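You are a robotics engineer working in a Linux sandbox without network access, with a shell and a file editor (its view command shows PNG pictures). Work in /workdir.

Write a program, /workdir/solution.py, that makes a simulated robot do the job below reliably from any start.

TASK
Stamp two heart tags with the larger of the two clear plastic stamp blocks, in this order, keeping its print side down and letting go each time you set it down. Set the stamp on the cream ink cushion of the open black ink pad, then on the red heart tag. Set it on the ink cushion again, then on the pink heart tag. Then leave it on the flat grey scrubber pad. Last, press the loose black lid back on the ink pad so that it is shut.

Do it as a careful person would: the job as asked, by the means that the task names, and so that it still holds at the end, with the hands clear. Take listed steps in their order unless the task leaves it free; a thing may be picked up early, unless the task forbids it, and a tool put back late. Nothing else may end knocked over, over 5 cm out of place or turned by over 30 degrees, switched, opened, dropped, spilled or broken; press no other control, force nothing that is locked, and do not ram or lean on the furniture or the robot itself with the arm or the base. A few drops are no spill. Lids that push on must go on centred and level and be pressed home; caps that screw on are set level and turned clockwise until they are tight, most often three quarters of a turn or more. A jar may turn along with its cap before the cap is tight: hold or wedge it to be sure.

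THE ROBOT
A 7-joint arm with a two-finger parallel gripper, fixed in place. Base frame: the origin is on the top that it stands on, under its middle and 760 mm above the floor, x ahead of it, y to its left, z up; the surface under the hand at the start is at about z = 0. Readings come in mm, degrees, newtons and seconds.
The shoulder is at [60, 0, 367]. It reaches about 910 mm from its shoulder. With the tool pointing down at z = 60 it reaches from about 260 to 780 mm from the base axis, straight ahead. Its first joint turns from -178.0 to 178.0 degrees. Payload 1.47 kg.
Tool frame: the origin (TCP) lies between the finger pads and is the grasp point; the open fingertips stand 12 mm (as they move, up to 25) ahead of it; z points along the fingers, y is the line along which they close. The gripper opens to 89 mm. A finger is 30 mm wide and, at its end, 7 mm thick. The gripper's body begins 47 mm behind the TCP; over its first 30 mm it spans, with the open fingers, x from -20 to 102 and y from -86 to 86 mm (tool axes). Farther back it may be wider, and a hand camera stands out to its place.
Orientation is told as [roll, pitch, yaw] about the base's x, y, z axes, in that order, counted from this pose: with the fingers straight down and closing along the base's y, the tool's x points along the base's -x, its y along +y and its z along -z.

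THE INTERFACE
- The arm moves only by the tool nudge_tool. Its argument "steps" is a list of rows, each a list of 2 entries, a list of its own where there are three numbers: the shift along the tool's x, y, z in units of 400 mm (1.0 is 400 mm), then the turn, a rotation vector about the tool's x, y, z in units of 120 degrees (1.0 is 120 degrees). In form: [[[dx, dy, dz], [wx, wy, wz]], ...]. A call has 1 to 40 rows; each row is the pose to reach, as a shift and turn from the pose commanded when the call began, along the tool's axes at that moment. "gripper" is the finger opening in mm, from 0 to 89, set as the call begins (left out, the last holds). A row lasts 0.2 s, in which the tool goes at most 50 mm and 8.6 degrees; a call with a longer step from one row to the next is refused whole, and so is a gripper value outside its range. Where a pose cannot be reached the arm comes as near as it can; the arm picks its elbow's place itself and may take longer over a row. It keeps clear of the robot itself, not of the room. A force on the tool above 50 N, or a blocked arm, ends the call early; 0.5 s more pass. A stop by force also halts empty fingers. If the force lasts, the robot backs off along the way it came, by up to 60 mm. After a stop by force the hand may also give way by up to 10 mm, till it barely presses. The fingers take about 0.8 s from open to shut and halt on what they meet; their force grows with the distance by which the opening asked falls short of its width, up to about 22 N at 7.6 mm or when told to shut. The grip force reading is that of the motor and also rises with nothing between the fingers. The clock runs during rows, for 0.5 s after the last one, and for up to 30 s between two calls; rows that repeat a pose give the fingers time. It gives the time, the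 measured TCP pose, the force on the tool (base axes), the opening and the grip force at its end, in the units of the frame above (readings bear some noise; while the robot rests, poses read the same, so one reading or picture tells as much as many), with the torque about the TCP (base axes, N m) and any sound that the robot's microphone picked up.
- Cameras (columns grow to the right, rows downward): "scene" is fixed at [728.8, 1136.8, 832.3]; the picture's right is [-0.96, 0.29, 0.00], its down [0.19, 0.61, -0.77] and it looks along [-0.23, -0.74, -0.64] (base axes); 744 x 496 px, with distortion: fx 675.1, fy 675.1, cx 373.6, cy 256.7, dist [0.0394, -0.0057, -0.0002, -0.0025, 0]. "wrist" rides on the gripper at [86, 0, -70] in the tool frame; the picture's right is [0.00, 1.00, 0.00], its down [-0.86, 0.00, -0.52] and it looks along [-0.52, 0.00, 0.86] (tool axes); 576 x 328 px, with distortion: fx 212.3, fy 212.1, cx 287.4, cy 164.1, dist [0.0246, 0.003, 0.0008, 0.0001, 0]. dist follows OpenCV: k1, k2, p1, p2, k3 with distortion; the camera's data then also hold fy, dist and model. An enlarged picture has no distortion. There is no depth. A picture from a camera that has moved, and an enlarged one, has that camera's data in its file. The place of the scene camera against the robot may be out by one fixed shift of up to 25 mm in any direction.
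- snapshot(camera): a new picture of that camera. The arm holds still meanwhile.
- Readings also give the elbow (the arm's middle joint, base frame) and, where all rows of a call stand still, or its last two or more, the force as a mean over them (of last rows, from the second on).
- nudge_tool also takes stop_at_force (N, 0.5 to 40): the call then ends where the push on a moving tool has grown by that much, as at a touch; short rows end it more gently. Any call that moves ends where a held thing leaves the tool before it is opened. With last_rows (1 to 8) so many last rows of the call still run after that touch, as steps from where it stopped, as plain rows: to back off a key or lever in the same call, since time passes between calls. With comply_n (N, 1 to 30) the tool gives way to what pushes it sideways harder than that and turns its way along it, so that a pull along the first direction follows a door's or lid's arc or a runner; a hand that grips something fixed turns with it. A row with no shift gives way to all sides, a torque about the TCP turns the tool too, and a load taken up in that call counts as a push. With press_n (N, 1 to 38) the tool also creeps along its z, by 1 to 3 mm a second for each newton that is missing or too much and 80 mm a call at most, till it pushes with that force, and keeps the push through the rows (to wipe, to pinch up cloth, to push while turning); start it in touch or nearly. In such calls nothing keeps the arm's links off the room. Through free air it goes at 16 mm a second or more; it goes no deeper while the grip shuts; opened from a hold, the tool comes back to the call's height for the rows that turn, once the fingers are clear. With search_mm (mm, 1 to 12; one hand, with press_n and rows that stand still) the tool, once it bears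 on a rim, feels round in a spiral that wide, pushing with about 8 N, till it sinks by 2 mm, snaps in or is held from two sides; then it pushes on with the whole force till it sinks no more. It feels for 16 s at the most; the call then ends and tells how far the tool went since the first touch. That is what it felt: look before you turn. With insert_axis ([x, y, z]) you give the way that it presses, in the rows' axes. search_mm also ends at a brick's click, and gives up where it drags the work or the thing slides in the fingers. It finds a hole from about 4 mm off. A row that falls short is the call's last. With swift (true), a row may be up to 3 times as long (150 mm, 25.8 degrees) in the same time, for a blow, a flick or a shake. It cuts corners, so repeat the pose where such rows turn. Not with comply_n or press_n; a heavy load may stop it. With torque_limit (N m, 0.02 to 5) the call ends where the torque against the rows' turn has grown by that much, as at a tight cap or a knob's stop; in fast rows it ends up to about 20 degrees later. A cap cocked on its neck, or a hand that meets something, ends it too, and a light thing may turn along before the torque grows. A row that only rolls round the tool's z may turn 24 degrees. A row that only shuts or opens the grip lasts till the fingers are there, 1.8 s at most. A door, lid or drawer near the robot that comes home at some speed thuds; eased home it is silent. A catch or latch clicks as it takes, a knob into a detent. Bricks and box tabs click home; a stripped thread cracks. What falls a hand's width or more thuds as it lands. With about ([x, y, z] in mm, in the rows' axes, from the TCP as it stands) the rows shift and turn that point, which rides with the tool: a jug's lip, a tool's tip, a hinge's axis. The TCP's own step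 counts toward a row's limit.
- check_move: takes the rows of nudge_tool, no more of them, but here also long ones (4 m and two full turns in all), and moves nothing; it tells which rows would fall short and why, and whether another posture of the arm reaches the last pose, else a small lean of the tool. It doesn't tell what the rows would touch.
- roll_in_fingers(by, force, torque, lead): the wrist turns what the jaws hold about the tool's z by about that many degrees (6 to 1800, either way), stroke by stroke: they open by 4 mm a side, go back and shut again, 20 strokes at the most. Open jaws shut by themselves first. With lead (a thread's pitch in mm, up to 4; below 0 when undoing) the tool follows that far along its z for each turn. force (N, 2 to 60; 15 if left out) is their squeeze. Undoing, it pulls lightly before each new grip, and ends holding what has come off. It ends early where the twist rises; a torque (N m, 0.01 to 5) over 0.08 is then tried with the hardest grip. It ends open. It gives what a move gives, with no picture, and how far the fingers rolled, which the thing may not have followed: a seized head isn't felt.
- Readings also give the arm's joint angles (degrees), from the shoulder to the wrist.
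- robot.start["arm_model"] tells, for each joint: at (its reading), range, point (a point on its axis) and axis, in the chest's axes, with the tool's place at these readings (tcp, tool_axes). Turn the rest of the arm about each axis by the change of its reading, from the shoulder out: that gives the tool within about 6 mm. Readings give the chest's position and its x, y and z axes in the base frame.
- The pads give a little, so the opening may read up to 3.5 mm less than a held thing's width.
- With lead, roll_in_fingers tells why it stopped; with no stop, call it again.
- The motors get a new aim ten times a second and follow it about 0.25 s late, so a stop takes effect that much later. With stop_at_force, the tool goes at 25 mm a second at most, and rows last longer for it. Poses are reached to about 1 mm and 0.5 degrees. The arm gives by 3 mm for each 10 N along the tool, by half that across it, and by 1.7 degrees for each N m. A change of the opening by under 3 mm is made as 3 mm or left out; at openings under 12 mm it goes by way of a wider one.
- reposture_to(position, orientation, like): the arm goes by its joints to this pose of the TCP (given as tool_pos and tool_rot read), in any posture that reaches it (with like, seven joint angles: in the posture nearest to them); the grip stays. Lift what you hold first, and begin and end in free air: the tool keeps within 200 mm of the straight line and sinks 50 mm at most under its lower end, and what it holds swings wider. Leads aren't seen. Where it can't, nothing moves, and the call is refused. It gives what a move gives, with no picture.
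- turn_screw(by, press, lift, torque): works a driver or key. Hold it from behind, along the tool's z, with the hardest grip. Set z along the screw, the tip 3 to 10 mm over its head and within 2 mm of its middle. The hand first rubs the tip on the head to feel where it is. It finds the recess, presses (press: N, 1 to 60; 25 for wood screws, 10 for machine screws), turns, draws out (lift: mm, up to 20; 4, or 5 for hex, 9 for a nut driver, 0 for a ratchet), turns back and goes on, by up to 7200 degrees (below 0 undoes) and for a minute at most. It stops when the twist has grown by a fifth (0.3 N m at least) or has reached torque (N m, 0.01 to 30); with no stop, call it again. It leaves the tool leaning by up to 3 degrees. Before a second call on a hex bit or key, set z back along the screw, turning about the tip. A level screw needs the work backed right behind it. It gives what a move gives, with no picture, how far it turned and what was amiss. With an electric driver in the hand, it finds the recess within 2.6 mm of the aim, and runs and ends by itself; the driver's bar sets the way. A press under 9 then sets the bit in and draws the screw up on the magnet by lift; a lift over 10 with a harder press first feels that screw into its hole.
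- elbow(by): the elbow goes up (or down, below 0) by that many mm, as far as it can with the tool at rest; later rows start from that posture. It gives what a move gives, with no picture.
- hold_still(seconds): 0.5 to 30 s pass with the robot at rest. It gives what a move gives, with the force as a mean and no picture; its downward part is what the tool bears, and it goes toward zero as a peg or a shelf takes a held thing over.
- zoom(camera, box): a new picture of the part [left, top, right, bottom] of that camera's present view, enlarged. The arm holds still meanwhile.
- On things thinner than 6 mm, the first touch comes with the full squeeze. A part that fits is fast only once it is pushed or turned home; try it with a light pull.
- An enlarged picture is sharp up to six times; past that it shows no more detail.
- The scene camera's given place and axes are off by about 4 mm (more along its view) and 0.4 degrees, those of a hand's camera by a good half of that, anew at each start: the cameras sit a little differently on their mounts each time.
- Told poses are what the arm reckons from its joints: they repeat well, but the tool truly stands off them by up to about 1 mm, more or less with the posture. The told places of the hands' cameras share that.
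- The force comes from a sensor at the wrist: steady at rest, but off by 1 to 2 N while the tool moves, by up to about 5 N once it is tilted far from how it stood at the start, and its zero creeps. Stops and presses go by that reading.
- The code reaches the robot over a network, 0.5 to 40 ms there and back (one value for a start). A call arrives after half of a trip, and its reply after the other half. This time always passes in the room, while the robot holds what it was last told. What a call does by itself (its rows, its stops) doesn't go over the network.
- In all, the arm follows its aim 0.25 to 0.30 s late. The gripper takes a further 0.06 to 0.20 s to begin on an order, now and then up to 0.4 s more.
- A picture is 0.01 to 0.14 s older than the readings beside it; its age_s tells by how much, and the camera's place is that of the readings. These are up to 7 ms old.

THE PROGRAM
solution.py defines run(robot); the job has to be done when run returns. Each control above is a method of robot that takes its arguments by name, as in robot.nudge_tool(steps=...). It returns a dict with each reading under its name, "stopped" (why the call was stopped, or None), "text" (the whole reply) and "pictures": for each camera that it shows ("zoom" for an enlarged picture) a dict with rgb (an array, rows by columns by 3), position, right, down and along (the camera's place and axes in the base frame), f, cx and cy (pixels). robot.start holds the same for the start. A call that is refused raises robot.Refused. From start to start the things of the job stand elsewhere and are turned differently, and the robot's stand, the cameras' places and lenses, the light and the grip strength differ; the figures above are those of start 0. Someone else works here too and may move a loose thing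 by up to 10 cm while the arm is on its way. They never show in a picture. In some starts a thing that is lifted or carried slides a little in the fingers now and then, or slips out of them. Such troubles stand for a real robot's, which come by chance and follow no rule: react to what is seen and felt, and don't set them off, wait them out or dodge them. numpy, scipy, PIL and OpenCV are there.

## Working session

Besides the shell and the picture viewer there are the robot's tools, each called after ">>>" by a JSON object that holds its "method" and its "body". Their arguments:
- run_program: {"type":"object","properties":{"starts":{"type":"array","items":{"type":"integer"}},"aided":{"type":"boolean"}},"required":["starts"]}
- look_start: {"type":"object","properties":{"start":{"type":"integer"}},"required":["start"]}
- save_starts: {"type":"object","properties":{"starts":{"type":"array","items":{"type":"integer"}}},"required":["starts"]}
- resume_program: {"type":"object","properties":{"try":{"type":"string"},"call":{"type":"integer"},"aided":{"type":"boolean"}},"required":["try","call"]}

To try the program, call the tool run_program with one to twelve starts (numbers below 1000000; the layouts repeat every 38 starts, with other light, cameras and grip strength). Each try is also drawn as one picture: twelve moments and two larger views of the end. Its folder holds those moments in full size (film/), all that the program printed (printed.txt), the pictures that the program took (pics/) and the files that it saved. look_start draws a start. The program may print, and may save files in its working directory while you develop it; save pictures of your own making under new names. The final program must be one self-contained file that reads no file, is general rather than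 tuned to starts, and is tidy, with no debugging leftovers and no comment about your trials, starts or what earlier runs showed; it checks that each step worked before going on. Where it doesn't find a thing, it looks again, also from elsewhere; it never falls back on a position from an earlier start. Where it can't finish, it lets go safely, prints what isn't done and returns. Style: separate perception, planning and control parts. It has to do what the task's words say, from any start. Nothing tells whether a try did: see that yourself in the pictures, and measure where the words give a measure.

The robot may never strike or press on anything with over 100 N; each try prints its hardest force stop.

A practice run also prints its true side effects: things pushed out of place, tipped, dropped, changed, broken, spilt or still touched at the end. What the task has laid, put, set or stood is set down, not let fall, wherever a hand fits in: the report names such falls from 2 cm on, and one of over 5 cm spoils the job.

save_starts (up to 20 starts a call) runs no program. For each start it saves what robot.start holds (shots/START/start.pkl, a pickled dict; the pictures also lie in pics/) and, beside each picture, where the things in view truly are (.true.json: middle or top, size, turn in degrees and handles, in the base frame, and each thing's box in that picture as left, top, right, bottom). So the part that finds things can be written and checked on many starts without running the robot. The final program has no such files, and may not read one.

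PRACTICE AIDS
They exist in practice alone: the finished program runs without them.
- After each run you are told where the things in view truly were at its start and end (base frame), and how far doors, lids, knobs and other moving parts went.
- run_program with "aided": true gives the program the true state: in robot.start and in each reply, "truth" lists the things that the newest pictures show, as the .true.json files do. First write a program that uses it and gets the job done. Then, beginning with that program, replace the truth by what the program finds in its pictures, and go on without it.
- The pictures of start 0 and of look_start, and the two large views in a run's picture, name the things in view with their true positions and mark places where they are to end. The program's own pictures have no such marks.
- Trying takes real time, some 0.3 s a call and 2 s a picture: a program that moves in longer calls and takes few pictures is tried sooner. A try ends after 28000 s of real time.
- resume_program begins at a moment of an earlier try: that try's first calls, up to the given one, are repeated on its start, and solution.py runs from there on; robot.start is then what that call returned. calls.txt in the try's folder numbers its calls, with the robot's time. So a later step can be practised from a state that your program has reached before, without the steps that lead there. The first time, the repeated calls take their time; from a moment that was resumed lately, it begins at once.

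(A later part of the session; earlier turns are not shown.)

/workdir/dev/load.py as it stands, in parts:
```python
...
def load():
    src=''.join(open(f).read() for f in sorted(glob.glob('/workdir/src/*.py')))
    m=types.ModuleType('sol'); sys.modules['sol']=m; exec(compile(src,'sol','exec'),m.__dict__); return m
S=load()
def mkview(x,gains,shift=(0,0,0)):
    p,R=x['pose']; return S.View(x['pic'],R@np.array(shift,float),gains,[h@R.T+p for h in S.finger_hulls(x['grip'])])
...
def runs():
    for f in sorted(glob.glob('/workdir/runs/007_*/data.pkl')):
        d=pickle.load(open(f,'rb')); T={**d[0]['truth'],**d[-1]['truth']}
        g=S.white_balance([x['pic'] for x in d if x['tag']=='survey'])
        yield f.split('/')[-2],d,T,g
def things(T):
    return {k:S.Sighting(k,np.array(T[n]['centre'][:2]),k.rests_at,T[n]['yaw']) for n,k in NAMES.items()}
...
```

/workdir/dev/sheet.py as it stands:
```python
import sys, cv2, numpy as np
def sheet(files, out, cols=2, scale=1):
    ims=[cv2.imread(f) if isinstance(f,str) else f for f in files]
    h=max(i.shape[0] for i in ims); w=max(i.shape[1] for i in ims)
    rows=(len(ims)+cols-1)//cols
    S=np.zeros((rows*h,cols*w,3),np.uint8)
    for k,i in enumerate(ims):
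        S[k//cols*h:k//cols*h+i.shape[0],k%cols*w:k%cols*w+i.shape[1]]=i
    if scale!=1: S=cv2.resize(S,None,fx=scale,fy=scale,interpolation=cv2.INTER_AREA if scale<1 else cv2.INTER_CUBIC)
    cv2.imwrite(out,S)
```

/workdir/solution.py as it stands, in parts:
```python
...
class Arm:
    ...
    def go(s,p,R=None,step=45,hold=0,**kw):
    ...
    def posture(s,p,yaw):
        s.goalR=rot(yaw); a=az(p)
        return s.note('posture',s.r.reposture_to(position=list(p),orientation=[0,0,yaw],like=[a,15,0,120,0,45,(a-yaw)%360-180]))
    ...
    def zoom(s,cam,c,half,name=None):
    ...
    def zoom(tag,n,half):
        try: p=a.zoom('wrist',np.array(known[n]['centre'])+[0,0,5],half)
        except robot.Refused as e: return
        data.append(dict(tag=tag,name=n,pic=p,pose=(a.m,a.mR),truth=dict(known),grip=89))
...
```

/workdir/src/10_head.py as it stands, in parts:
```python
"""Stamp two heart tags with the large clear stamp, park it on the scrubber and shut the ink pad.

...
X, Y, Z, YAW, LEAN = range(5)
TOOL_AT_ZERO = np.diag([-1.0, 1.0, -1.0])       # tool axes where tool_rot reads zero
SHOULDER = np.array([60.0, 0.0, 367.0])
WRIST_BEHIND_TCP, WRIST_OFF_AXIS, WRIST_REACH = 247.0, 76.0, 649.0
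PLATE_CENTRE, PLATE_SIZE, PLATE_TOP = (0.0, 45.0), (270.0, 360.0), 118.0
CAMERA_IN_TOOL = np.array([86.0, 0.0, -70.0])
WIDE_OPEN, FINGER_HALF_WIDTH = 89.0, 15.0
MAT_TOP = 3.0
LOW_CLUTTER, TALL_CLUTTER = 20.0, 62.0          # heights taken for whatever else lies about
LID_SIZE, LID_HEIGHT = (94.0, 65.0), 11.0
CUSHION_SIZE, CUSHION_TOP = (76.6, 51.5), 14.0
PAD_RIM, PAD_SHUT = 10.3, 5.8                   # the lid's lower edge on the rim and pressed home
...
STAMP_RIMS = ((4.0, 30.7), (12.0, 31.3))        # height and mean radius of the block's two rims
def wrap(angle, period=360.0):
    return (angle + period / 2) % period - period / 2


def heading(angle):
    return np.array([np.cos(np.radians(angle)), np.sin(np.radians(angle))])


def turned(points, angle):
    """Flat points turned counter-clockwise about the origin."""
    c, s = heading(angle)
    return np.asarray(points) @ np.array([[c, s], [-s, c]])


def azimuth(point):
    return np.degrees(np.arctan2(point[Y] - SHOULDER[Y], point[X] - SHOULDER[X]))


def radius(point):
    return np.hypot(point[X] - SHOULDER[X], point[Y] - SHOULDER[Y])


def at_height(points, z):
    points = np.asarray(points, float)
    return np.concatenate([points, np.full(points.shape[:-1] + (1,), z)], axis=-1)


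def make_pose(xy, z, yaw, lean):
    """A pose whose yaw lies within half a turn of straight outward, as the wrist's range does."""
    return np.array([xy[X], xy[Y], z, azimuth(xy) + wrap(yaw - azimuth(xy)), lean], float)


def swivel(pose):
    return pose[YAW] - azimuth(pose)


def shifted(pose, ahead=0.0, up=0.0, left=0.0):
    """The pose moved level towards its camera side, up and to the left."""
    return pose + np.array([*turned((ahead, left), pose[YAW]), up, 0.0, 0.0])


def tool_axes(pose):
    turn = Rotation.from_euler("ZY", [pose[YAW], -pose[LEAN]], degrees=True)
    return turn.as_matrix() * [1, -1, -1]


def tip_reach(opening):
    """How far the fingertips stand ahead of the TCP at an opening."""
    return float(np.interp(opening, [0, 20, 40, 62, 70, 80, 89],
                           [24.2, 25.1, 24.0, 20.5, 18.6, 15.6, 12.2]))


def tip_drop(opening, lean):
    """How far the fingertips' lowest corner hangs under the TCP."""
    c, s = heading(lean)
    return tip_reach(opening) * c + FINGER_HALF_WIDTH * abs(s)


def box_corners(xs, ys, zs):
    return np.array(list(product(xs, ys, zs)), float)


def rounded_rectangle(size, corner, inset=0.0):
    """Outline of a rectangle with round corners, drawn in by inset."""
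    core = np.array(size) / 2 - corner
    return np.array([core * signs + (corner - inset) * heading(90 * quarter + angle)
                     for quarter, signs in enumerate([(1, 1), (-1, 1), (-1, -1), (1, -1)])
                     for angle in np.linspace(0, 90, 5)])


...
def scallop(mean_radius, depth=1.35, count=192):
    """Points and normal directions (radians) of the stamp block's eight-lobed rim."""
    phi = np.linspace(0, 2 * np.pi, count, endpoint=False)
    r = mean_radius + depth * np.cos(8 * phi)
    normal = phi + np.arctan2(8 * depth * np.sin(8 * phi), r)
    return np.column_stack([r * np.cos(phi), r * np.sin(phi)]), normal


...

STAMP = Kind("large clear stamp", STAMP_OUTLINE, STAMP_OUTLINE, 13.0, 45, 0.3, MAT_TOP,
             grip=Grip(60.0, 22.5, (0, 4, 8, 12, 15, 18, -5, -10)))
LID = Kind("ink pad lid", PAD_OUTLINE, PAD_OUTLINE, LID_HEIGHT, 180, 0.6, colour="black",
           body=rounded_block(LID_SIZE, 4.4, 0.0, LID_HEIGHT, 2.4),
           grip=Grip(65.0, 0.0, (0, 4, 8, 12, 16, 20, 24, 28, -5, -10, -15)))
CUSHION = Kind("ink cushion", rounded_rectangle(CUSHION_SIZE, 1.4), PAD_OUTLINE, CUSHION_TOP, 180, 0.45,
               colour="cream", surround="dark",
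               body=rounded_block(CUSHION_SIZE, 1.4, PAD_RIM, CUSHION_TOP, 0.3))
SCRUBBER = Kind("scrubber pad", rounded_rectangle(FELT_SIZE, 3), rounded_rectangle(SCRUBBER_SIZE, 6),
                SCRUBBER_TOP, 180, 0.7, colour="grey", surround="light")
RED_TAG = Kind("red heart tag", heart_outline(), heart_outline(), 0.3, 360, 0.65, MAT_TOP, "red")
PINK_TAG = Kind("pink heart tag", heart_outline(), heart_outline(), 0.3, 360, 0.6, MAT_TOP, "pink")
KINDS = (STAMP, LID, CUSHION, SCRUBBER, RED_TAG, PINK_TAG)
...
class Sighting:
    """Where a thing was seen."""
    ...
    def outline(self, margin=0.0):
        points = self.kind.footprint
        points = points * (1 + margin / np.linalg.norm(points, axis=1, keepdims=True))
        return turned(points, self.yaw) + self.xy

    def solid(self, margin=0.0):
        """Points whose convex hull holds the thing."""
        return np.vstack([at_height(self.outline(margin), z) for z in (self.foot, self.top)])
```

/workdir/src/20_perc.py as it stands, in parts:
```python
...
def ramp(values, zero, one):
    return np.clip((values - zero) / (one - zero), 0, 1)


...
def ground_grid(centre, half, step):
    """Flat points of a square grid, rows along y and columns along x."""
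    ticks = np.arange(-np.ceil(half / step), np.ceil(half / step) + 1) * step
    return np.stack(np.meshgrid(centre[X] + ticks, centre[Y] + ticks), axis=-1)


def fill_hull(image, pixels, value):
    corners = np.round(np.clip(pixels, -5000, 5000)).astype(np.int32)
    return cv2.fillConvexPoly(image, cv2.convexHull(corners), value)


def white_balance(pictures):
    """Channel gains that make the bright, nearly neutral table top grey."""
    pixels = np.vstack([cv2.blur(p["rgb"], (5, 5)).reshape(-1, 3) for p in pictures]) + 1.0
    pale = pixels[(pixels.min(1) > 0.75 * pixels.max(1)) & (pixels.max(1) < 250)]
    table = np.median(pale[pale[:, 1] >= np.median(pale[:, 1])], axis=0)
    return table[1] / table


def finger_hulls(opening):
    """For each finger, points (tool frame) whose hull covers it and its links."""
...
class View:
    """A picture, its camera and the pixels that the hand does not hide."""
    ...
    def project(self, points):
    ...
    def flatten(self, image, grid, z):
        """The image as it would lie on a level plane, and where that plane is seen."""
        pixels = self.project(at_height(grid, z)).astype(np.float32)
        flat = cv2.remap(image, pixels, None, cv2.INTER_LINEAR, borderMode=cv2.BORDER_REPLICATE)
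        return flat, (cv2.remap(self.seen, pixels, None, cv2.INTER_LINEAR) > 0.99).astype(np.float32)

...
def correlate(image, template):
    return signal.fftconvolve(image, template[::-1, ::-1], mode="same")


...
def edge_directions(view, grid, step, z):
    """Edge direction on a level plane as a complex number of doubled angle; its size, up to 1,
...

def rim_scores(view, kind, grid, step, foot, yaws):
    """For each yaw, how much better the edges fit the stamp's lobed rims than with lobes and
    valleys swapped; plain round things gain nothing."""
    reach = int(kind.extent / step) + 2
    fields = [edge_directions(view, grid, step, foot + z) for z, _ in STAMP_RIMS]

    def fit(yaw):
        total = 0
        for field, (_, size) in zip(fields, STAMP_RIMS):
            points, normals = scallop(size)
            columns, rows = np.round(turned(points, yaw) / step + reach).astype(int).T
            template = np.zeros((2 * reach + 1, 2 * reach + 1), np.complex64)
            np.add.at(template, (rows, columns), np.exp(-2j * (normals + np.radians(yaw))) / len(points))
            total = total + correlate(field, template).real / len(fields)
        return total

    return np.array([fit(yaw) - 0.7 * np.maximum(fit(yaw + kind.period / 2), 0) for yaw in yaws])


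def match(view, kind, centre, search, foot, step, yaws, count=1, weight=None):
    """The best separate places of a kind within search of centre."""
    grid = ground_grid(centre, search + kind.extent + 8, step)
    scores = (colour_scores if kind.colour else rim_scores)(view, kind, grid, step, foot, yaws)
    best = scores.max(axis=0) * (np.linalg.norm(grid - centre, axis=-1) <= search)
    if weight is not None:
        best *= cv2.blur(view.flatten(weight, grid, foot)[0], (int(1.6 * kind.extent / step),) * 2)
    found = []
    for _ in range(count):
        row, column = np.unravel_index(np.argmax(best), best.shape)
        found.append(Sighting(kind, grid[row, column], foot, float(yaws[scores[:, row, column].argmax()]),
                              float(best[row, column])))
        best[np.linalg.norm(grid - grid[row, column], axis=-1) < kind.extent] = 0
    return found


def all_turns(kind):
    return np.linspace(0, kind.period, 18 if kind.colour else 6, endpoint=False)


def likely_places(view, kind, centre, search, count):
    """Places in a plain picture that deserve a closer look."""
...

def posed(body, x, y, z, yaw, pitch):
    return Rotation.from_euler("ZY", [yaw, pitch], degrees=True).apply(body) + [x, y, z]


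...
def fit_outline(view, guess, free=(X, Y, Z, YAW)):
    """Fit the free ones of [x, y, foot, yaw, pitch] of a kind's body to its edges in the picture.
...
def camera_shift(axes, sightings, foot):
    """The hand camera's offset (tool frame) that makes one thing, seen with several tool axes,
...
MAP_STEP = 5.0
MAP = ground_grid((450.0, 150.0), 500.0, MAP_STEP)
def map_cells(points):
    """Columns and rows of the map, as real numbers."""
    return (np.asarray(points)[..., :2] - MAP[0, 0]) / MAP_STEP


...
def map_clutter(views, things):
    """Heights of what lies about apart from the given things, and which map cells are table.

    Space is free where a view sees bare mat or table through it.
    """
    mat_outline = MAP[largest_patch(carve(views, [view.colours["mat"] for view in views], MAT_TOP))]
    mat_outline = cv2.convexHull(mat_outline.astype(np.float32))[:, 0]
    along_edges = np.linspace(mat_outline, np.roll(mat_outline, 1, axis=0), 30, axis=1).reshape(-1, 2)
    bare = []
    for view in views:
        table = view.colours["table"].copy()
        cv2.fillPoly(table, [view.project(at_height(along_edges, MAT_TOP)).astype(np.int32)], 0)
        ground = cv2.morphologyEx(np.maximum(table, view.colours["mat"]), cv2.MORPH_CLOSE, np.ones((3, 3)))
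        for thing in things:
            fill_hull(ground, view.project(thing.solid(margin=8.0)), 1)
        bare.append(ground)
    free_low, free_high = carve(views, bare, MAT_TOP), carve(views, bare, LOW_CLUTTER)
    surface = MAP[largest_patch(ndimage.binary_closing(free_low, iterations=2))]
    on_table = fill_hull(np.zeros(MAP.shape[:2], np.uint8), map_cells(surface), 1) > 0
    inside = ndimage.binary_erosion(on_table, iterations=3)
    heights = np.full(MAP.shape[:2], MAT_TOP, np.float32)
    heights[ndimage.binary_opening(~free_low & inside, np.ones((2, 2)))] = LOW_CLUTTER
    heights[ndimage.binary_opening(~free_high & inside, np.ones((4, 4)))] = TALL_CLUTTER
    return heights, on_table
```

View /workdir/dev/a.png

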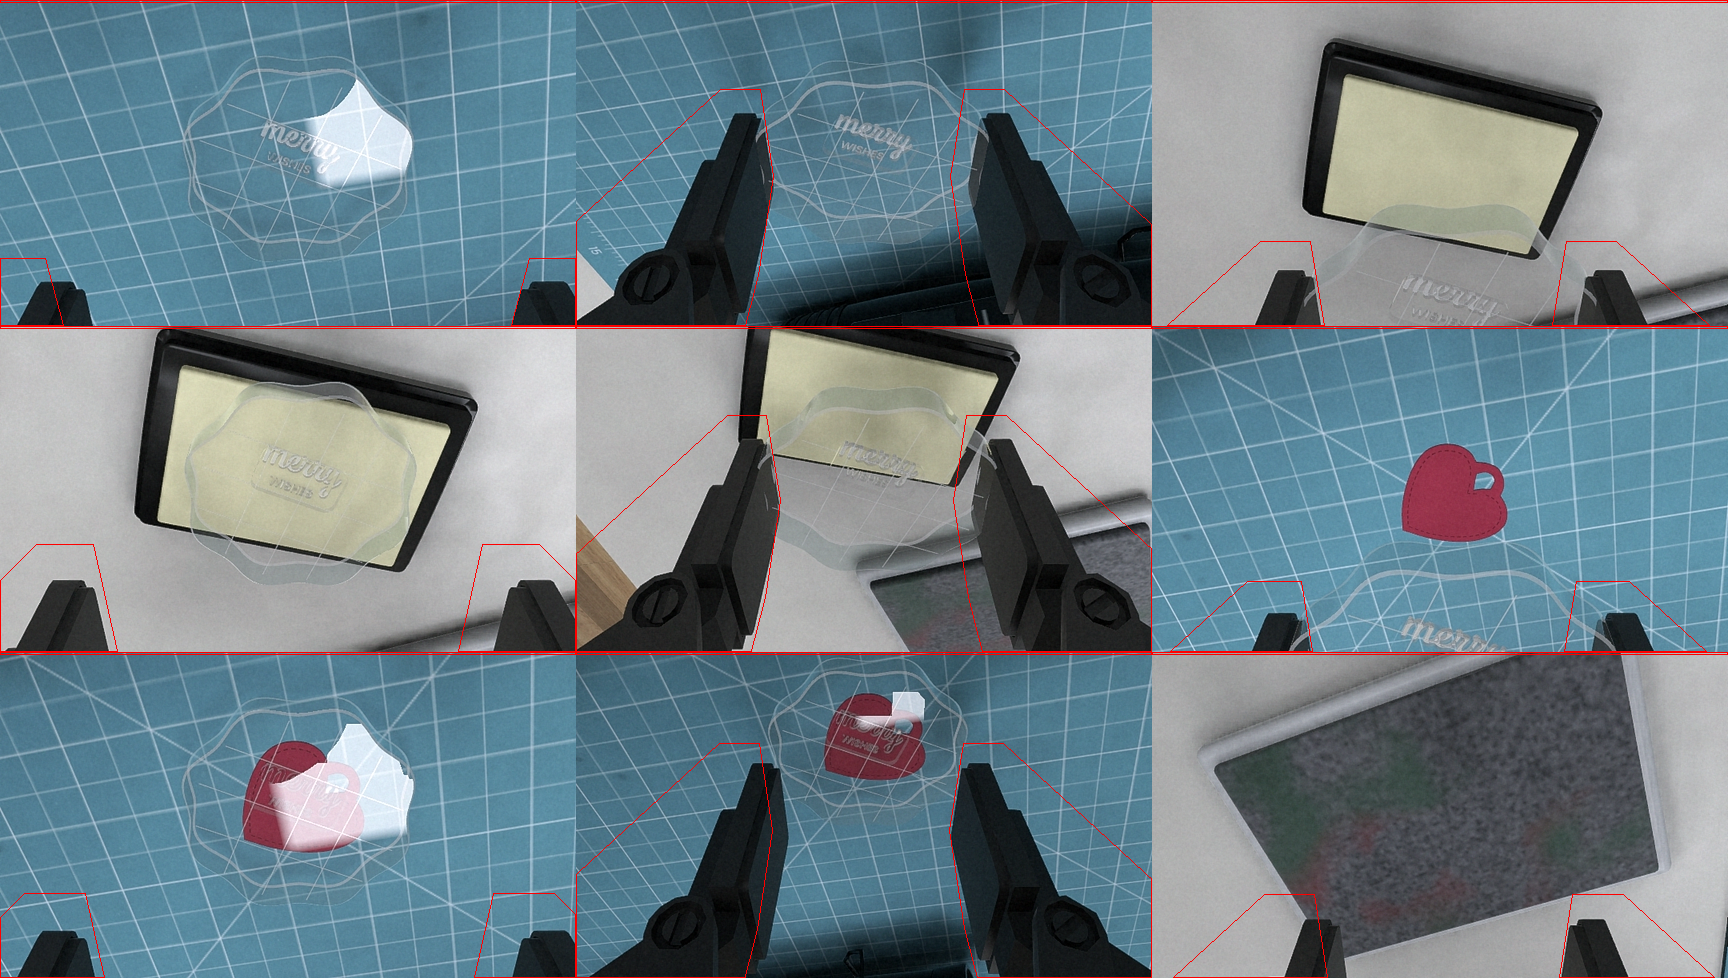

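```bash
cd /workdir && python3 - <<'EOF'
p='src/20_perc.py'; s=open(p).read()
old=s[s.index('def rim_scores('):s.index('def posed(')]
new='''def rim_scores(view, kind, grid, step, foot, yaws):
    """For each yaw, how well the picture's edges run along the stamp's two lobed rims."""
    reach = int(kind.extent / step) + 2
    scores = np.zeros((len(yaws),) + grid.shape[:2], np.float32)
    for z, size in STAMP_RIMS:
        field = edge_directions(view, grid, step, foot + z)
        points, normals = scallop(size)
        for score, yaw in zip(scores, yaws):
            columns, rows = np.round(turned(points, yaw) / step + reach).astype(int).T
            template = np.zeros((2 * reach + 1, 2 * reach + 1), np.complex64)
            template[rows, columns] = np.exp(-2j * (normals + np.radians(yaw))) / len(points)
            score += correlate(field, template).real / len(STAMP_RIMS)
    return scores


def match(view, kind, centre, search, foot, step, yaws, count=1):
    """The best separate places of a kind within search of centre."""
    grid = ground_grid(centre, search + kind.extent + 8, step)
    scores = (colour_scores if kind.colour else rim_scores)(view, kind, grid, step, foot, yaws)
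    best = scores.max(axis=0) * (np.linalg.norm(grid - centre, axis=-1) <= search)
    found = []
    for _ in range(count):
        row, column = np.unravel_index(np.argmax(best), best.shape)
        found.append(Sighting(kind, grid[row, column], foot, float(yaws[scores[:, row, column].argmax()]),
                              float(best[row, column])))
        best[np.linalg.norm(grid - grid[row, column], axis=-1) < kind.extent] = 0
    return found


def all_turns(kind):
    return np.linspace(0, kind.period, 18 if kind.colour else 6, endpoint=False)


def likely_places(view, kind, centre, search):
    """Places in a plain picture that deserve a closer look, each with the radius to search there.

    The clear stamp hardly shows in a plain picture, so all ground in view is offered, nearest first.
    """
    if kind.colour:
        found = match(view, kind, centre, search, kind.rests_at, 3.0, all_turns(kind), count=3)
        return [(place.xy, 20.0) for place in found if place.score > 0.55 * kind.sure]
    tiles = ground_grid(centre, search, 70.0)
    in_view = view.flatten(view.seen, tiles, kind.rests_at)[1] > 0
    tiles = tiles[in_view & (np.linalg.norm(tiles - centre, axis=-1) <= search + 20)]
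    return [(xy, 50.0) for xy in sorted(tiles, key=lambda xy: np.linalg.norm(xy - centre))]


def measure(view, kind, centre, search, foot):
    """The best match of a kind in an enlarged picture."""
    turns = all_turns(kind)
    rough = match(view, kind, centre, search, foot, 1.5 if kind.colour else 0.6, turns)[0]
    found = match(view, kind, rough.xy, 3, foot, 0.6, rough.yaw + np.linspace(-0.6, 0.6, 9) * turns[1])[0]
    if kind.body is None or found.score < kind.sure:
        return found
    fitted = fit_outline(view, found)[0]
    plausible = fitted.score > 0.6 and abs(fitted.foot - foot) < 25
    return replace(fitted, score=found.score) if plausible else replace(found, score=0.0)


'''
s=s.replace(old,new)
s=s.replace('''    heights[ndimage.binary_opening(~free_high & inside, np.ones((4, 4)))] = TALL_CLUTTER
''','''    tall = ndimage.binary_opening(~free_high & inside, np.ones((4, 4)))
    heights[ndimage.binary_dilation(tall, iterations=2)] = TALL_CLUTTER
''')
s+='''class Eyes:
    """The hand camera."""

    def __init__(self, robot, arm):
        self.robot, self.arm = robot, arm
        self.shift = np.zeros(3)
        picture = robot.snapshot(camera="wrist")["pictures"]["wrist"]
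        self.gains = white_balance(picture)
        self.lens, self.lens_place = View(picture), (arm.position, arm.axes)

    def view(self, picture, masked):
        hand = [part @ self.arm.axes.T + self.arm.position for part in finger_hulls(self.arm.opening)]
        return View(picture, self.arm.axes @ self.shift, self.gains,
                    hand + [thing.solid(margin=3.0) for thing in masked])

    def plain(self, masked=()):
        return self.view(self.robot.snapshot(camera="wrist")["pictures"]["wrist"], masked)

    def enlarged(self, point, half, masked=()):
        """An enlarged view of everything within half of a point, as far as the camera sees it."""
        position, axes = self.lens_place
        ring = at_height([point[:2] + half * heading(angle) for angle in range(0, 360, 30)], point[Z])
        pixels = self.lens.project(((ring - self.arm.position) @ self.arm.axes - self.shift) @ axes.T + position)
        frame = np.array(self.lens.seen.shape[::-1], float)
        low, high = np.clip(pixels.min(axis=0), 0, frame), np.clip(pixels.max(axis=0), 0, frame)
        size = frame * np.clip(((high - low) / frame).max(), 1 / 6, 0.95)
        corner = np.clip((low + high - size) / 2, 0, frame - size)
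        reply = self.robot.zoom(camera="wrist", box=[int(edge) for edge in (*corner, *(corner + size))])
        return self.view(reply["pictures"]["zoom"], masked)

    def inspect(self, kind, xy, search, feet, masked=()):
        """The kind's sighting near a place, at the best of several foot heights, or None."""
        view = self.enlarged(at_height(xy, feet[0] + kind.height), kind.extent + search, masked)
        found = max((measure(view, kind, xy, search, foot) for foot in feet), key=lambda seen: seen.score)
        return found if found.score >= kind.sure else None

    def scan(self, view, kind, centre, search, masked=()):
        """The kind's sighting anywhere within search of centre in the present plain view, or None."""
        feet = (MAT_TOP, CUSHION_TOP) if kind is STAMP else (kind.rests_at,)
        for xy, spread in likely_places(view, kind, centre, search):
            found = self.inspect(kind, xy, spread, feet, masked)
            if found:
                return found
        return None

    def find(self, last, masked=()):
        """A thing where it was last seen or else near there, or None."""
        return (self.inspect(last.kind, last.xy, 20.0, (last.foot,), masked)
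                or self.scan(self.plain(masked), last.kind, last.xy, 125.0, masked))

    def held(self, expected):
        """The thing in the fingers and its pitch, or None if it does not show clearly."""
        kind = expected.kind
        view = self.enlarged(at_height(expected.xy, expected.top), kind.extent + 14)
        if kind.body is None:
            found = match(view, kind, expected.xy, 12.0, expected.foot, 0.6, [expected.yaw])[0]
            return (found, 0.0) if found.score > 0.5 * kind.sure else None
        fits = (fit_outline(view, replace(expected, xy=expected.xy + slid * heading(expected.yaw)), range(5))
                for slid in (0.0, 7.0, -7.0))
        return next((fit for fit in fits if fit[0].score > 0.75), None)


'''
s=s.replace('''def white_balance(pictures):''','''def white_balance(picture):''').replace('''np.vstack([cv2.blur(p["rgb"], (5, 5)).reshape(-1, 3) for p in pictures]) + 1.0''','''cv2.blur(picture["rgb"], (5, 5)).reshape(-1, 3) + 1.0''')
open(p,'w').write(s)
p='src/10_head.py'; s=open(p).read()
s=s.replace('13.0, 45, 0.3, MAT_TOP','13.0, 45, 0.55, MAT_TOP')
open(p,'w').write(s)
p='dev/load.py'; s=open(p).read()
s=s.replace("S.white_balance([x['pic'] for x in d if x['tag']=='survey'])","S.white_balance(d[0]['pic'])")
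open(p,'w').write(s)
EOF
cat > src/30_plan.py <<'EOF'
# ======================================================================================
# Planning
# ======================================================================================

HOVER = 70.0            # the empty hand looks from this far over its grasp
TRAVEL_HEIGHT = 135.0   # of the TCP, for the empty hand
CARRY_HEIGHT = 30.0     # of a carried thing's foot: low, so that a slip does no harm
TIP_GAP = 2.5           # between the fingertips and what the grasped thing rests on
FINGER_ROOM = 18.0      # the fingers open this much wider than the thing
MOST_SWIVEL = 150.0


@dataclass(frozen=True, eq=False)
class Hold:
    """How a thing sits in the fingers."""
    kind: Kind
    offset: np.ndarray      # of the middle of its foot from the TCP, in tool axes
    twist: float            # its yaw less the tool's
    lean: float             # the tool's lean at which it hangs level

    @classmethod
    def of(cls, thing, pose, pitch=0.0):
        offset = (at_height(thing.xy, thing.foot) - pose[:3]) @ tool_axes(pose)
        return cls(thing.kind, offset, wrap(thing.yaw - pose[YAW], thing.kind.period), pose[LEAN] + pitch)

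    def thing(self, pose):
        foot = pose[:3] + tool_axes(pose) @ self.offset
        return Sighting(self.kind, foot[:2], foot[Z], pose[YAW] + self.twist)

    def pose_for(self, xy, foot, yaw):
        """The tool pose with this yaw that brings the thing level to a place."""
        pose = make_pose(xy, foot, yaw, self.lean)
        pose[:3] -= tool_axes(pose) @ self.offset
        return pose


class Terrain:
    """The heights that the hand must keep clear of."""

    def __init__(self, clutter, on_table, things):
        self.on_table, self.things = on_table, things
        self.heights = clutter.copy()
        for thing in sorted(things, key=lambda thing: thing.top):
            if thing.kind.height > 1:
                fill_hull(self.heights, map_cells(thing.outline()), float(thing.top))
        plate = rounded_rectangle(PLATE_SIZE, 5.0) + PLATE_CENTRE
        fill_hull(self.heights, map_cells(plate), PLATE_TOP)
        raised = self.heights > MAT_TOP
        self.raised = np.column_stack([MAP[raised], self.heights[raised]])

    def clearance(self, points):
        """The least level distance from any of the points to something that is as high."""
        near = self.raised[np.linalg.norm(self.raised[:, :2] - points[:, :2].mean(axis=0), axis=1) < 170]
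        gaps = np.linalg.norm(points[:, None, :2] - near[:, :2], axis=-1)
        return float(np.min(gaps, initial=100.0, where=near[:, Z] > points[:, None, Z] - 2))

    def route(self, start, goal):
        """A flat path that keeps away from tall things, the job's other things and the table's edge."""
        grid, step = MAP[::2, ::2], 2 * MAP_STEP
        to_tall = ndimage.distance_transform_edt(self.heights[::2, ::2] < CARRY_HEIGHT - 6) * step
        to_edge = ndimage.distance_transform_edt(self.on_table[::2, ::2]) * step
        cost = 1 + (np.maximum(95 - to_tall, 0) / 15) ** 2 + 5 * ramp(to_edge, 70, 10)
        cost += 50 * (radius(np.moveaxis(grid, -1, 0)) > max(radius(start), radius(goal), 630) + 20)
        for thing in self.things:
            cost += 3 * ramp(np.linalg.norm(grid - thing.xy, axis=-1) - thing.kind.extent, 45, 25)
        cells = np.arange(cost.size).reshape(cost.shape)
        links = [(cells[:, :-1], cells[:, 1:]), (cells[:-1], cells[1:]),
                 (cells[:-1, :-1], cells[1:, 1:]), (cells[:-1, 1:], cells[1:, :-1])]
        first, second = (np.concatenate([link[side].ravel() for link in links]) for side in (0, 1))
        places, cost = grid.reshape(-1, 2), cost.ravel()
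        weights = (cost[first] + cost[second]) * np.linalg.norm(places[first] - places[second], axis=1)
        source, cell = (int(np.linalg.norm(places - end[:2], axis=1).argmin()) for end in (goal, start))
        graph = sparse.coo_matrix((weights, (first, second)), shape=(cost.size, cost.size))
        onward = dijkstra(graph, directed=False, indices=source, return_predecessors=True)[1]
        path = [start[:2]]
        while cell != source:
            cell = onward[cell]
            path.append(places[cell])
        smooth = ndimage.gaussian_filter1d(np.array(path), 2.0, axis=0, mode="nearest")
        return np.vstack([start[:2], smooth[3:-2:3], goal[:2]])


def support_height(xy, things):
    """The foot height of a stamp that lies at a place; halfway where it would lean on an edge."""
    foot = MAT_TOP
    for thing in things:
        if thing.kind is not STAMP:
            depth = cv2.pointPolygonTest(thing.outline().astype(np.float32), (float(xy[X]), float(xy[Y])), True)
            share = 1.0 if depth > 0 else 0.5 if depth > -STAMP.extent + 5 else 0.0
            foot = max(foot, MAT_TOP + share * (thing.top - MAT_TOP))
    return foot


def hand_points(pose, opening):
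    """Points on the outside of the fingers and of the gripper's body."""
    inner, tip = opening / 2, tip_reach(opening)
    across = (-FINGER_HALF_WIDTH, 0, FINGER_HALF_WIDTH)
    half = np.vstack([box_corners(across, (inner, inner + 7), (tip,)),
                      box_corners(across, (inner + 14,), (tip - 20,)),
                      box_corners(across, (inner + 26,), (tip - 45,)),
                      box_corners((-20, 20, 60, 102), (0, 43, 86), (-47,))])
    return np.vstack([half, half * [1, -1, 1]]) @ tool_axes(pose).T + pose[:3]


def spare_reach(pose):
    """How much farther the arm could stretch."""
    forward = tool_axes(pose)[:, Z]
    to_shoulder = SHOULDER - pose[:3] + WRIST_BEHIND_TCP * forward
    along = to_shoulder @ forward
    return WRIST_REACH - np.hypot(along, np.linalg.norm(to_shoulder - along * forward) - WRIST_OFF_AXIS)


def in_reach(pose):
    return spare_reach(pose) >= 8 and abs(swivel(pose)) <= MOST_SWIVEL


def within_reach(pose):
    """The pose, drawn in towards the robot as far as it has to be."""
    pose = pose.copy()
    while spare_reach(pose) < 8 and radius(pose) > 300:
        pose[:2] -= 5 * heading(azimuth(pose))
    return pose


def pose_cost(pose, opening, terrain):
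    if not in_reach(pose):
        return np.inf
    crowding = max(25 - terrain.clearance(hand_points(pose, opening)), 0) / 5
    return crowding ** 2 + max(30 - spare_reach(pose), 0) / 8 + (swivel(pose) / 70) ** 2


def grasp_pose(thing, near_yaw, lean):
    """The grasp with the yaw nearest to near_yaw."""
    grip = thing.kind.grip
    yaw = near_yaw + wrap(thing.yaw + grip.turn - near_yaw, thing.kind.period)
    return make_pose(thing.xy, thing.foot + TIP_GAP + tip_drop(grip.width, lean), yaw, lean)


def viewing_pose(hold, target, yaw):
    """A low pose from which the camera sees the target ahead of the held thing."""
    over = hold.pose_for(target.xy, max(CARRY_HEIGHT, target.top + 16), yaw)
    return shifted(over, ahead=-50 - hold.lean)


def plan_placing(hold, target, terrain, present_swivel):
    """The cost and tool yaw of the best way to set a held thing on a target."""
    if hold.kind is LID:
        foot, yaws = target.foot + PAD_SHUT, target.yaw - hold.twist + np.array([0, 180])
    else:
        foot, yaws = target.top, azimuth(target.xy) + np.array([present_swivel, *range(-120, 121, 15)])
    options = []
    for yaw in yaws:
        pose = hold.pose_for(target.xy, foot, yaw)
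        cost = (pose_cost(pose, hold.kind.grip.width + FINGER_ROOM, terrain)
                + 0.3 * pose_cost(viewing_pose(hold, target, yaw), hold.kind.grip.width, terrain)
                + abs(swivel(pose) - present_swivel) / 200)
        options.append((cost, pose[YAW]))
    return min(options)


def plan_grasp(thing, target, terrain):
    """The best grasp of a thing from which it can be set level on the target, or None."""
    grip, best, least = thing.kind.grip, None, np.inf
    for lean in grip.leans:
        grasps = [grasp_pose(thing, yaw, lean) for yaw in np.arange(0, 360, thing.kind.period)]
        costs = [pose_cost(pose, grip.width + FINGER_ROOM, terrain) for pose in grasps]
        grasp, cost = grasps[int(np.argmin(costs))], min(costs) + (lean / 8) ** 2
        if cost < least:
            cost += plan_placing(Hold.of(thing, grasp), target, terrain, swivel(grasp))[0]
        if cost < least:
            best, least = grasp, cost
    return best


def carry_path(hold, start, goal, terrain):
    """Poses that lift a held thing and take it to goal, as low as what lies under it allows."""
    path = terrain.route(start, goal)
    progress = np.linspace(0, 1, len(path))
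    low = hold.pose_for(goal, CARRY_HEIGHT, goal[YAW])[Z]
    poses = []
    for xy, share in zip(path, progress):
        turn, lean = np.array([[swivel(start), swivel(goal)], [start[LEAN], goal[LEAN]]]) @ [1 - share, share]
        pose = make_pose(xy, low, azimuth(xy) + turn, lean)
        while terrain.clearance(np.vstack([hand_points(pose, hold.kind.grip.width),
                                           hold.thing(pose).solid(margin=2.0)])) < 4:
            pose[Z] += 8
        poses.append(pose)
    poses = np.array(poses)
    poses[:, Z] = ndimage.maximum_filter1d(poses[:, Z], 3)
    poses[-1, Z] = max(poses[-1, Z], goal[Z])
    return poses


def travel_path(start, goal):
    """Poses that take the empty hand to goal, in an arc round the robot and over everything."""
    distance = np.linalg.norm(goal[:2] - start[:2])
    if distance < 15 and abs(goal[YAW] - start[YAW]) < 15:
        return [goal]
    ends = np.array([[radius(p), azimuth(p), max(p[Z], TRAVEL_HEIGHT), swivel(p), p[LEAN]] for p in (start, goal)])
    arc = [within_reach(make_pose(SHOULDER[:2] + r * heading(angle), z, angle + turn, lean))
           for r, angle, z, turn, lean in np.linspace(*ends, 2 + int(distance / 40))]
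    return arc + [goal]


def overhead_pose(xy, z, turn):
    """A pose over a place, with the given swivel and as little lean as the reach allows."""
    poses = [make_pose(xy, z, azimuth(xy) + turn, lean) for lean in (0, 8, 16, 24)]
    return next(filter(in_reach, poses), within_reach(poses[-1]))


def survey_poses(second_look):
    """Poses from which the hand camera looks down on the whole work area."""
    places = [(520, 5), (640, 25), (560, 50), (380, 45)]
    if second_look:
        places += [(400, 80), (600, 70), (620, -20), (380, -20), (400, 20), (620, 38)]
    poses = []
    for distance, angle in places:
        pose = make_pose(SHOULDER[:2] + distance * heading(angle), 420.0, angle, 25.0)
        pose[:3] -= tool_axes(pose) @ CAMERA_IN_TOOL
        poses.append(pose)
    return poses


EOF
cat > src/40_control.py <<'EOF'
# ======================================================================================
# Control
# ======================================================================================

class Mishap(Exception):
    """A step went wrong in a way that allows another attempt."""


class Arm:
    """Moves the tool through poses and keeps the latest readings."""

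    SHIFT_UNIT, TURN_UNIT = 400.0, 120.0
    ROW_TURN, ROWS_PER_CALL = 6.5, 24
    SHUT_ON_THING = 50.0

    def __init__(self, robot):
        self.robot, self.reading = robot, robot.start
        self.snaps = 0

    @property
    def position(self):
        return np.array(self.reading["tool_pos"], float)

    @property
    def axes(self):
        return Rotation.from_euler("xyz", self.reading["tool_rot"], degrees=True).as_matrix() @ TOOL_AT_ZERO

    @property
    def pose(self):
        axes = self.axes
        yaw, lean = np.degrees([np.arctan2(axes[X, Y], -axes[Y, Y]), np.arctan2(axes[Z, X], -axes[Z, Z])])
        return make_pose(self.position, self.position[Z], yaw, lean)

    @property
    def opening(self):
        return float(self.reading["grip_width"])

    def holds(self, kind):
        return -4 < self.opening - kind.grip.width < 7

    def note(self, reading):
        self.reading = reading
        self.snaps += "snap" in str(reading.get("heard", ""))

    def unfold(self, pose):
        """Go to a pose by the joints, into the plain elbow-up posture."""
        angles = Rotation.from_matrix(tool_axes(pose) @ TOOL_AT_ZERO).as_euler("xyz", degrees=True)
        self.note(self.robot.reposture_to(position=pose[:3].tolist(), orientation=angles.tolist(),
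                                          like=[azimuth(pose), 15, 0, 120, 0, 45, -swivel(pose)]))

    def send(self, poses, **options):
        """One call with a row for each pose; tells whether it ran to its end."""
        position, axes = self.position, self.axes
        rows = [[((pose[:3] - position) @ axes / self.SHIFT_UNIT).tolist(),
                 (Rotation.from_matrix(axes.T @ tool_axes(pose)).as_rotvec(degrees=True) / self.TURN_UNIT).tolist()]
                for pose in poses]
        self.note(self.robot.nudge_tool(steps=rows, **options))
        return not self.reading["stopped"]

    def rows(self, start, waypoints, step):
        poses = [start]
        for goal in waypoints:
            gap = goal - poses[-1]
            count = max(np.linalg.norm(gap[:3]) / step, np.linalg.norm(gap[3:]) / self.ROW_TURN)
            poses += list(np.linspace(poses[-1], goal, 2 + int(count))[1:])
        return poses[1:]

    def follow(self, waypoints, step=45.0):
        """Move through free air."""
        poses = self.rows(self.pose, waypoints, step)
        for first in range(0, len(poses), self.ROWS_PER_CALL):
            part = poses[first:first + self.ROWS_PER_CALL]
            if not self.send(part + part[-1:] * 2):
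                raise Mishap(f"the move was stopped: {self.reading['stopped']}")
            miss = self.pose - part[-1]
            if np.linalg.norm(miss[:3]) > 12 or np.linalg.norm(wrap(miss[3:])) > 4:
                raise Mishap("the arm fell short of a pose")

    def settle(self, pose, tolerance=0.4):
        """Come to a pose as closely as the arm can."""
        for _ in range(3):
            self.follow([pose], step=25.0)
            miss = self.pose - pose
            if np.linalg.norm(miss[:2]) < tolerance and np.linalg.norm(miss[3:]) < 0.4:
                break

    def rise(self, by):
        self.follow([shifted(self.pose, up=by)], step=25.0)

    def lower(self, z, force, slow_from=None):
        """Go straight down to z, slowly from slow_from on; tells whether something was met first."""
        start = self.pose
        slow_from = z if slow_from is None else min(slow_from, start[Z])
        bend, end = (shifted(start, up=height - start[Z]) for height in (slow_from, z))
        poses = self.rows(start, [bend], 20.0) + self.rows(bend, [end], max(1.5, (slow_from - z) / 25))
        return not self.send(poses + [end], stop_at_force=force)

    def set_fingers(self, opening):
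        if abs(self.opening - opening) > 3:
            self.send([self.pose] * 5, gripper=opening)


EOF
cat > src/50_job.py <<'EOF'
# ======================================================================================
# The job
# ======================================================================================

class Unfinished(Exception):
    """The job cannot go on."""


class Job:
    """The steps of the job, each checked and tried again if need be."""

    ATTEMPTS = 6
    ON_TARGET = {CUSHION: 8.0, RED_TAG: 6.0, PINK_TAG: 6.0, SCRUBBER: 14.0}
    SEATING_OFFSETS = ((0, 0), (0, 0), (1.5, 0), (-1.5, 0), (0, 1.5), (0, -1.5), (3, 0), (-3, 0))

    def __init__(self, robot):
        self.robot, self.arm, self.eyes = robot, Arm(robot), None
        self.known = {}
        self.clutter = None
        self.hold, self.taken_from = None, None

    def steps(self):
        """The steps in their order, each with its description."""
        yield "find the things", self.prepare
        for target in (CUSHION, RED_TAG, CUSHION, PINK_TAG, SCRUBBER):
            yield f"set the stamp on the {target.name}", lambda target=target: self.set_stamp_on(target)
        yield "shut the ink pad", self.shut_pad

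    def attempt(self, step):
        for count in range(1, self.ATTEMPTS + 1):
            try:
                if count == self.ATTEMPTS - 2:
                    self.survey(())
                return step()
            except Mishap as mishap:
                print(f"  attempt {count}: {mishap}")
                self.let_go()
        raise Unfinished("no attempt worked")

    # Finding things

    def terrain(self, *left_out):
        return Terrain(*self.clutter, [thing for kind, thing in self.known.items() if kind not in left_out])

    def travel(self, pose):
        self.arm.follow(travel_path(self.arm.pose, pose))

    def prepare(self):
        first = survey_poses(False)[0]
        self.arm.set_fingers(WIDE_OPEN)
        self.arm.unfold(first)
        self.eyes = Eyes(self.robot, self.arm)
        self.survey(KINDS)
        self.calibrate()

    def survey(self, kinds):
        """Look over the whole work area for the given things, and map what lies about."""
        self.arm.set_fingers(WIDE_OPEN)
        missing, views = list(kinds), []
        for number, pose in enumerate(survey_poses(True)):
            if not missing and number >= len(survey_poses(False)):
                break
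            self.travel(pose)
            views.append(self.eyes.plain())
            for kind in list(missing):
                found = self.eyes.scan(views[-1], kind, views[-1].origin[:2], 330.0 if kind.colour else 200.0)
                if found and radius(found.xy) < 850:
                    self.known[kind] = replace(found, foot=kind.rests_at)
                    missing.remove(kind)
        if missing:
            raise Unfinished("not found: " + ", ".join(kind.name for kind in missing))
        self.clutter = map_clutter(views, self.known.values())

    def calibrate(self):
        """Learn how the hand camera sits on its mount by viewing the lid from three sides."""
        for _ in range(2):
            axes, sightings = [], []
            for turn in (-60, 0, 60):
                self.travel(shifted(overhead_pose(self.known[LID].xy, TRAVEL_HEIGHT, turn), ahead=-25))
                sightings.append(self.locate(LID))
                axes.append(self.arm.axes)
            shift, disagreement = camera_shift(axes, sightings, LID.rests_at)
            if disagreement < 1.5 and np.linalg.norm(shift) < 14:
                self.eyes.shift += shift
                self.known[LID] = replace(sightings[-1], xy=sightings[-1].xy + (axes[-1] @ shift)[:2], foot=0.0)
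                return

    def locate(self, kind):
        """Find a thing afresh with the empty hand: from here, from round about, then anywhere."""
        last = self.known[kind]
        found = self.eyes.find(last)
        for turn, ahead, z in ((50, 60, 140), (-50, -40, 140), (0, 40, 240)):
            if not found:
                self.travel(within_reach(shifted(overhead_pose(last.xy, z, turn), ahead=ahead)))
                found = self.eyes.find(last)
        if not found:
            self.survey([kind])
            found = self.known[kind]
        if kind is STAMP:
            foot = support_height(found.xy, self.known.values())
            if abs(foot - found.foot) > 2:
                found = self.eyes.inspect(kind, found.xy, 20.0, (foot,)) or found
        self.known[kind] = found
        return found

    # Taking and carrying

    def pick_up(self, kind, target):
        """Grasp a thing so that it can be set on the target."""
        self.arm.set_fingers(kind.grip.width + FINGER_ROOM)
        for _ in range(4):
            planned = self.known[kind]
            grasp = plan_grasp(planned, self.known[target], self.terrain(kind, CUSHION if kind is LID else None))
            if grasp is None:
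                raise Unfinished(f"the {kind.name} or the {target.name} is out of reach")
            self.travel(shifted(grasp, up=HOVER))
            thing = self.locate(kind)
            if thing.distance(planned) < 10 and abs(wrap(thing.yaw - planned.yaw, kind.period)) < 12:
                break
        else:
            raise Mishap(f"the {kind.name} is never where it was just seen")
        grasp = grasp_pose(thing, grasp[YAW], grasp[LEAN])
        self.arm.set_fingers(kind.grip.width + FINGER_ROOM)
        self.arm.follow([*travel_path(self.arm.pose, shifted(grasp, up=HOVER)), shifted(grasp, up=35)])
        self.arm.settle(shifted(grasp, up=20), tolerance=1.0)
        if self.arm.lower(grasp[Z], force=6.0):
            raise Mishap(f"the fingers met something on their way round the {kind.name}")
        self.arm.set_fingers(Arm.SHUT_ON_THING)
        if not self.arm.holds(kind):
            raise Mishap(f"the fingers missed the {kind.name}")
        pose = self.arm.pose
        ahead = (thing.xy - pose[:2]) @ heading(pose[YAW])
        centred = replace(thing, xy=shifted(pose, ahead=ahead)[:2], yaw=pose[YAW] - kind.grip.turn)
        self.hold, self.taken_from = Hold.of(centred, pose), (centred, pose[YAW])

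    def check_grip(self):
        if not self.arm.holds(self.hold.kind):
            raise Mishap(f"the {self.hold.kind.name} slipped out")

    def carry(self, goal):
        self.arm.follow(carry_path(self.hold, self.arm.pose, goal, self.terrain(self.hold.kind)))
        self.check_grip()

    def held_mask(self):
        """What of the held thing hides the view."""
        return [self.hold.thing(self.arm.pose)] if self.hold.kind.colour else []

    def update_hold(self):
        """See whether the held thing has slid in the fingers."""
        pose = self.arm.pose
        seen = self.eyes.held(self.hold.thing(pose))
        if seen:
            thing, pitch = seen
            self.hold = Hold.of(thing, pose, pitch if abs(pitch) > 1.5 else 0.0)

    def aim(self, kind):
        """Carry the held thing up to a target and see exactly where that is; gives the tool's yaw there."""
        for _ in range(4):
            planned = self.known[kind]
            cost, yaw = plan_placing(self.hold, planned, self.terrain(self.hold.kind, kind), swivel(self.arm.pose))
            if not np.isfinite(cost):
                raise Mishap(f"the {kind.name} needs another grasp")
            view = viewing_pose(self.hold, planned, yaw)
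            for ahead, up in ((0, 0), (80, 0), (-70, 0), (0, 170)):
                self.carry(within_reach(shifted(view, ahead=ahead, up=up)))
                self.update_hold()
                found = self.eyes.find(planned, self.held_mask())
                if found:
                    break
            else:
                self.let_go()
                self.survey([kind])
                raise Mishap(f"the {kind.name} was not where it had been")
            self.known[kind] = found
            turn = wrap(found.yaw - planned.yaw, kind.period) if self.hold.kind is LID else 0.0
            if ahead == up == 0 and found.distance(planned) < 12 and abs(turn) < 8:
                return yaw + turn
        raise Mishap(f"the {kind.name} is never where it was just seen")

    def set_down(self, foot):
        """Lower the held thing until it stands at about that height, and let go."""
        z = self.arm.position[Z] + foot - self.hold.thing(self.arm.pose).foot
        for _ in range(2):
            touched = self.arm.lower(z - 10, force=3.0, slow_from=z + 6)
            self.check_grip()
            if touched and self.arm.position[Z] < z + 10:
                return self.release(foot)
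        raise Mishap(f"the {self.hold.kind.name} did not come to rest where it should")

    def release(self, foot):
        thing = replace(self.hold.thing(self.arm.pose), foot=foot)
        self.known[thing.kind], self.hold = thing, None
        self.arm.set_fingers(thing.kind.grip.width + FINGER_ROOM)
        self.arm.rise(HOVER)

    def let_go(self):
        """Put back whatever is held, or else set it down on the spot, and raise the open hand."""
        if self.hold and self.arm.holds(self.hold.kind):
            thing, yaw = self.taken_from
            try:
                self.carry(self.hold.pose_for(thing.xy, CARRY_HEIGHT, yaw))
                return self.set_down(thing.foot)
            except Mishap:
                if self.hold and self.arm.holds(self.hold.kind):
                    self.arm.lower(15.0, force=4.0, slow_from=50.0)
        if self.hold:
            thing = self.hold.thing(self.arm.pose)
            self.known[thing.kind], self.hold = replace(thing, foot=thing.kind.rests_at), None
        self.arm.set_fingers(WIDE_OPEN)
        pose = self.arm.pose
        self.arm.send(self.arm.rows(pose, [shifted(pose, up=max(TRAVEL_HEIGHT - pose[Z], 0))], 25.0))

    # The steps

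    def set_stamp_on(self, kind):
        self.pick_up(STAMP, kind)
        yaw = self.aim(kind)
        target = self.known[kind]
        self.arm.settle(self.hold.pose_for(target.xy, self.hold.thing(self.arm.pose).foot, yaw), tolerance=1.5)
        self.set_down(target.top)
        stamp = self.locate(STAMP)
        target = self.known[kind] = self.eyes.find(target) or target
        if stamp.distance(target) > self.ON_TARGET[kind]:
            raise Mishap(f"the stamp stands {stamp.distance(target):.0f} mm off the middle of the {kind.name}")

    def seat_lid(self):
        """Bring the held lid down over the pad's rim."""
        for ahead, left in self.SEATING_OFFSETS:
            yaw = self.aim(CUSHION)
            pad = self.known[CUSHION]
            yaw += wrap(pad.yaw - self.hold.twist - yaw, LID.period)
            over = shifted(self.hold.pose_for(pad.xy, pad.top + 5, yaw), ahead=ahead, left=left)
            self.arm.follow([shifted(over, up=max(self.arm.position[Z] - over[Z], 0))], step=25.0)
            self.arm.settle(over)
            snaps, home = self.arm.snaps, over[Z] - 5 - CUSHION_TOP + PAD_SHUT
            self.arm.lower(home - 6, force=10.0, slow_from=over[Z])
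            self.check_grip()
            if self.arm.snaps > snaps or self.arm.position[Z] - home < 0.6 * (PAD_RIM - PAD_SHUT):
                return
        raise Mishap("the lid does not go over the rim")

    def shut_pad(self):
        self.pick_up(LID, CUSHION)
        snaps = self.arm.snaps
        self.seat_lid()
        pad = self.known[CUSHION]
        self.release(pad.foot + PAD_SHUT)
        over = self.arm.pose
        self.arm.set_fingers(20.0)
        drop = tip_drop(20.0, over[LEAN])
        home = pad.foot + PAD_SHUT + LID_HEIGHT + drop
        for force in (18.0, 30.0):
            self.arm.follow([make_pose(pad.xy, home + 15, over[YAW], over[LEAN])], step=25.0)
            self.arm.lower(home - 14, force, slow_from=home + 6)
            proud = self.arm.position[Z] - home
            if self.arm.snaps > snaps:
                break
        self.arm.follow([over], step=25.0)
        self.arm.set_fingers(WIDE_OPEN)
        lid = self.locate(LID)
        if lid.distance(pad) > 10 or proud > (3.5 if self.arm.snaps > snaps else 1.5):
            raise Mishap("the lid is not home")


def run(robot):
    job = Job(robot)
    to_do = list(job.steps())
    try:
        while to_do:
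            job.attempt(to_do[0][1])
            print("done:", to_do.pop(0)[0])
    except (Unfinished, Mishap, robot.Refused) as trouble:
        print(f"stopped ({trouble}); not done:", "; ".join(name for name, _ in to_do))
    finally:
        job.let_go()
EOF
cat > dev/trace.py <<'EOF'


# ---- development trace (not part of the final program) ----
_log=[]
def _fmt(x):
    if isinstance(x,Sighting): return '%s[%.1f %.1f f%.1f y%.1f s%.2f]'%(x.kind.name,*x.xy,x.foot,x.yaw,x.score)
    if isinstance(x,Kind): return x.name
    if isinstance(x,Hold): return 'hold[%s tw%.1f l%.1f]'%(np.round(x.offset,1),x.twist,x.lean)
    if isinstance(x,np.ndarray): return str(np.round(x,1).tolist()) if x.size<8 else 'arr'
    if isinstance(x,(tuple,list)): return '('+','.join(map(_fmt,x))+')' if len(x)<8 else 'list'
    if isinstance(x,float): return '%.2f'%x
    if isinstance(x,(View,Terrain,Job,Eyes,Arm)): return ''
    return str(x)[:40]
def _tr(f,name):
    def g(*a,**k):
        r=f(*a,**k); _log.append('    %s %s -> %s'%(name,' '.join(map(_fmt,a)),_fmt(r))); return r
    return g
for _n in ('measure','fit_outline','camera_shift','plan_grasp'): globals()[_n]=_tr(globals()[_n],_n)
Eyes.held=_tr(Eyes.held,'held')
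class _Robot:
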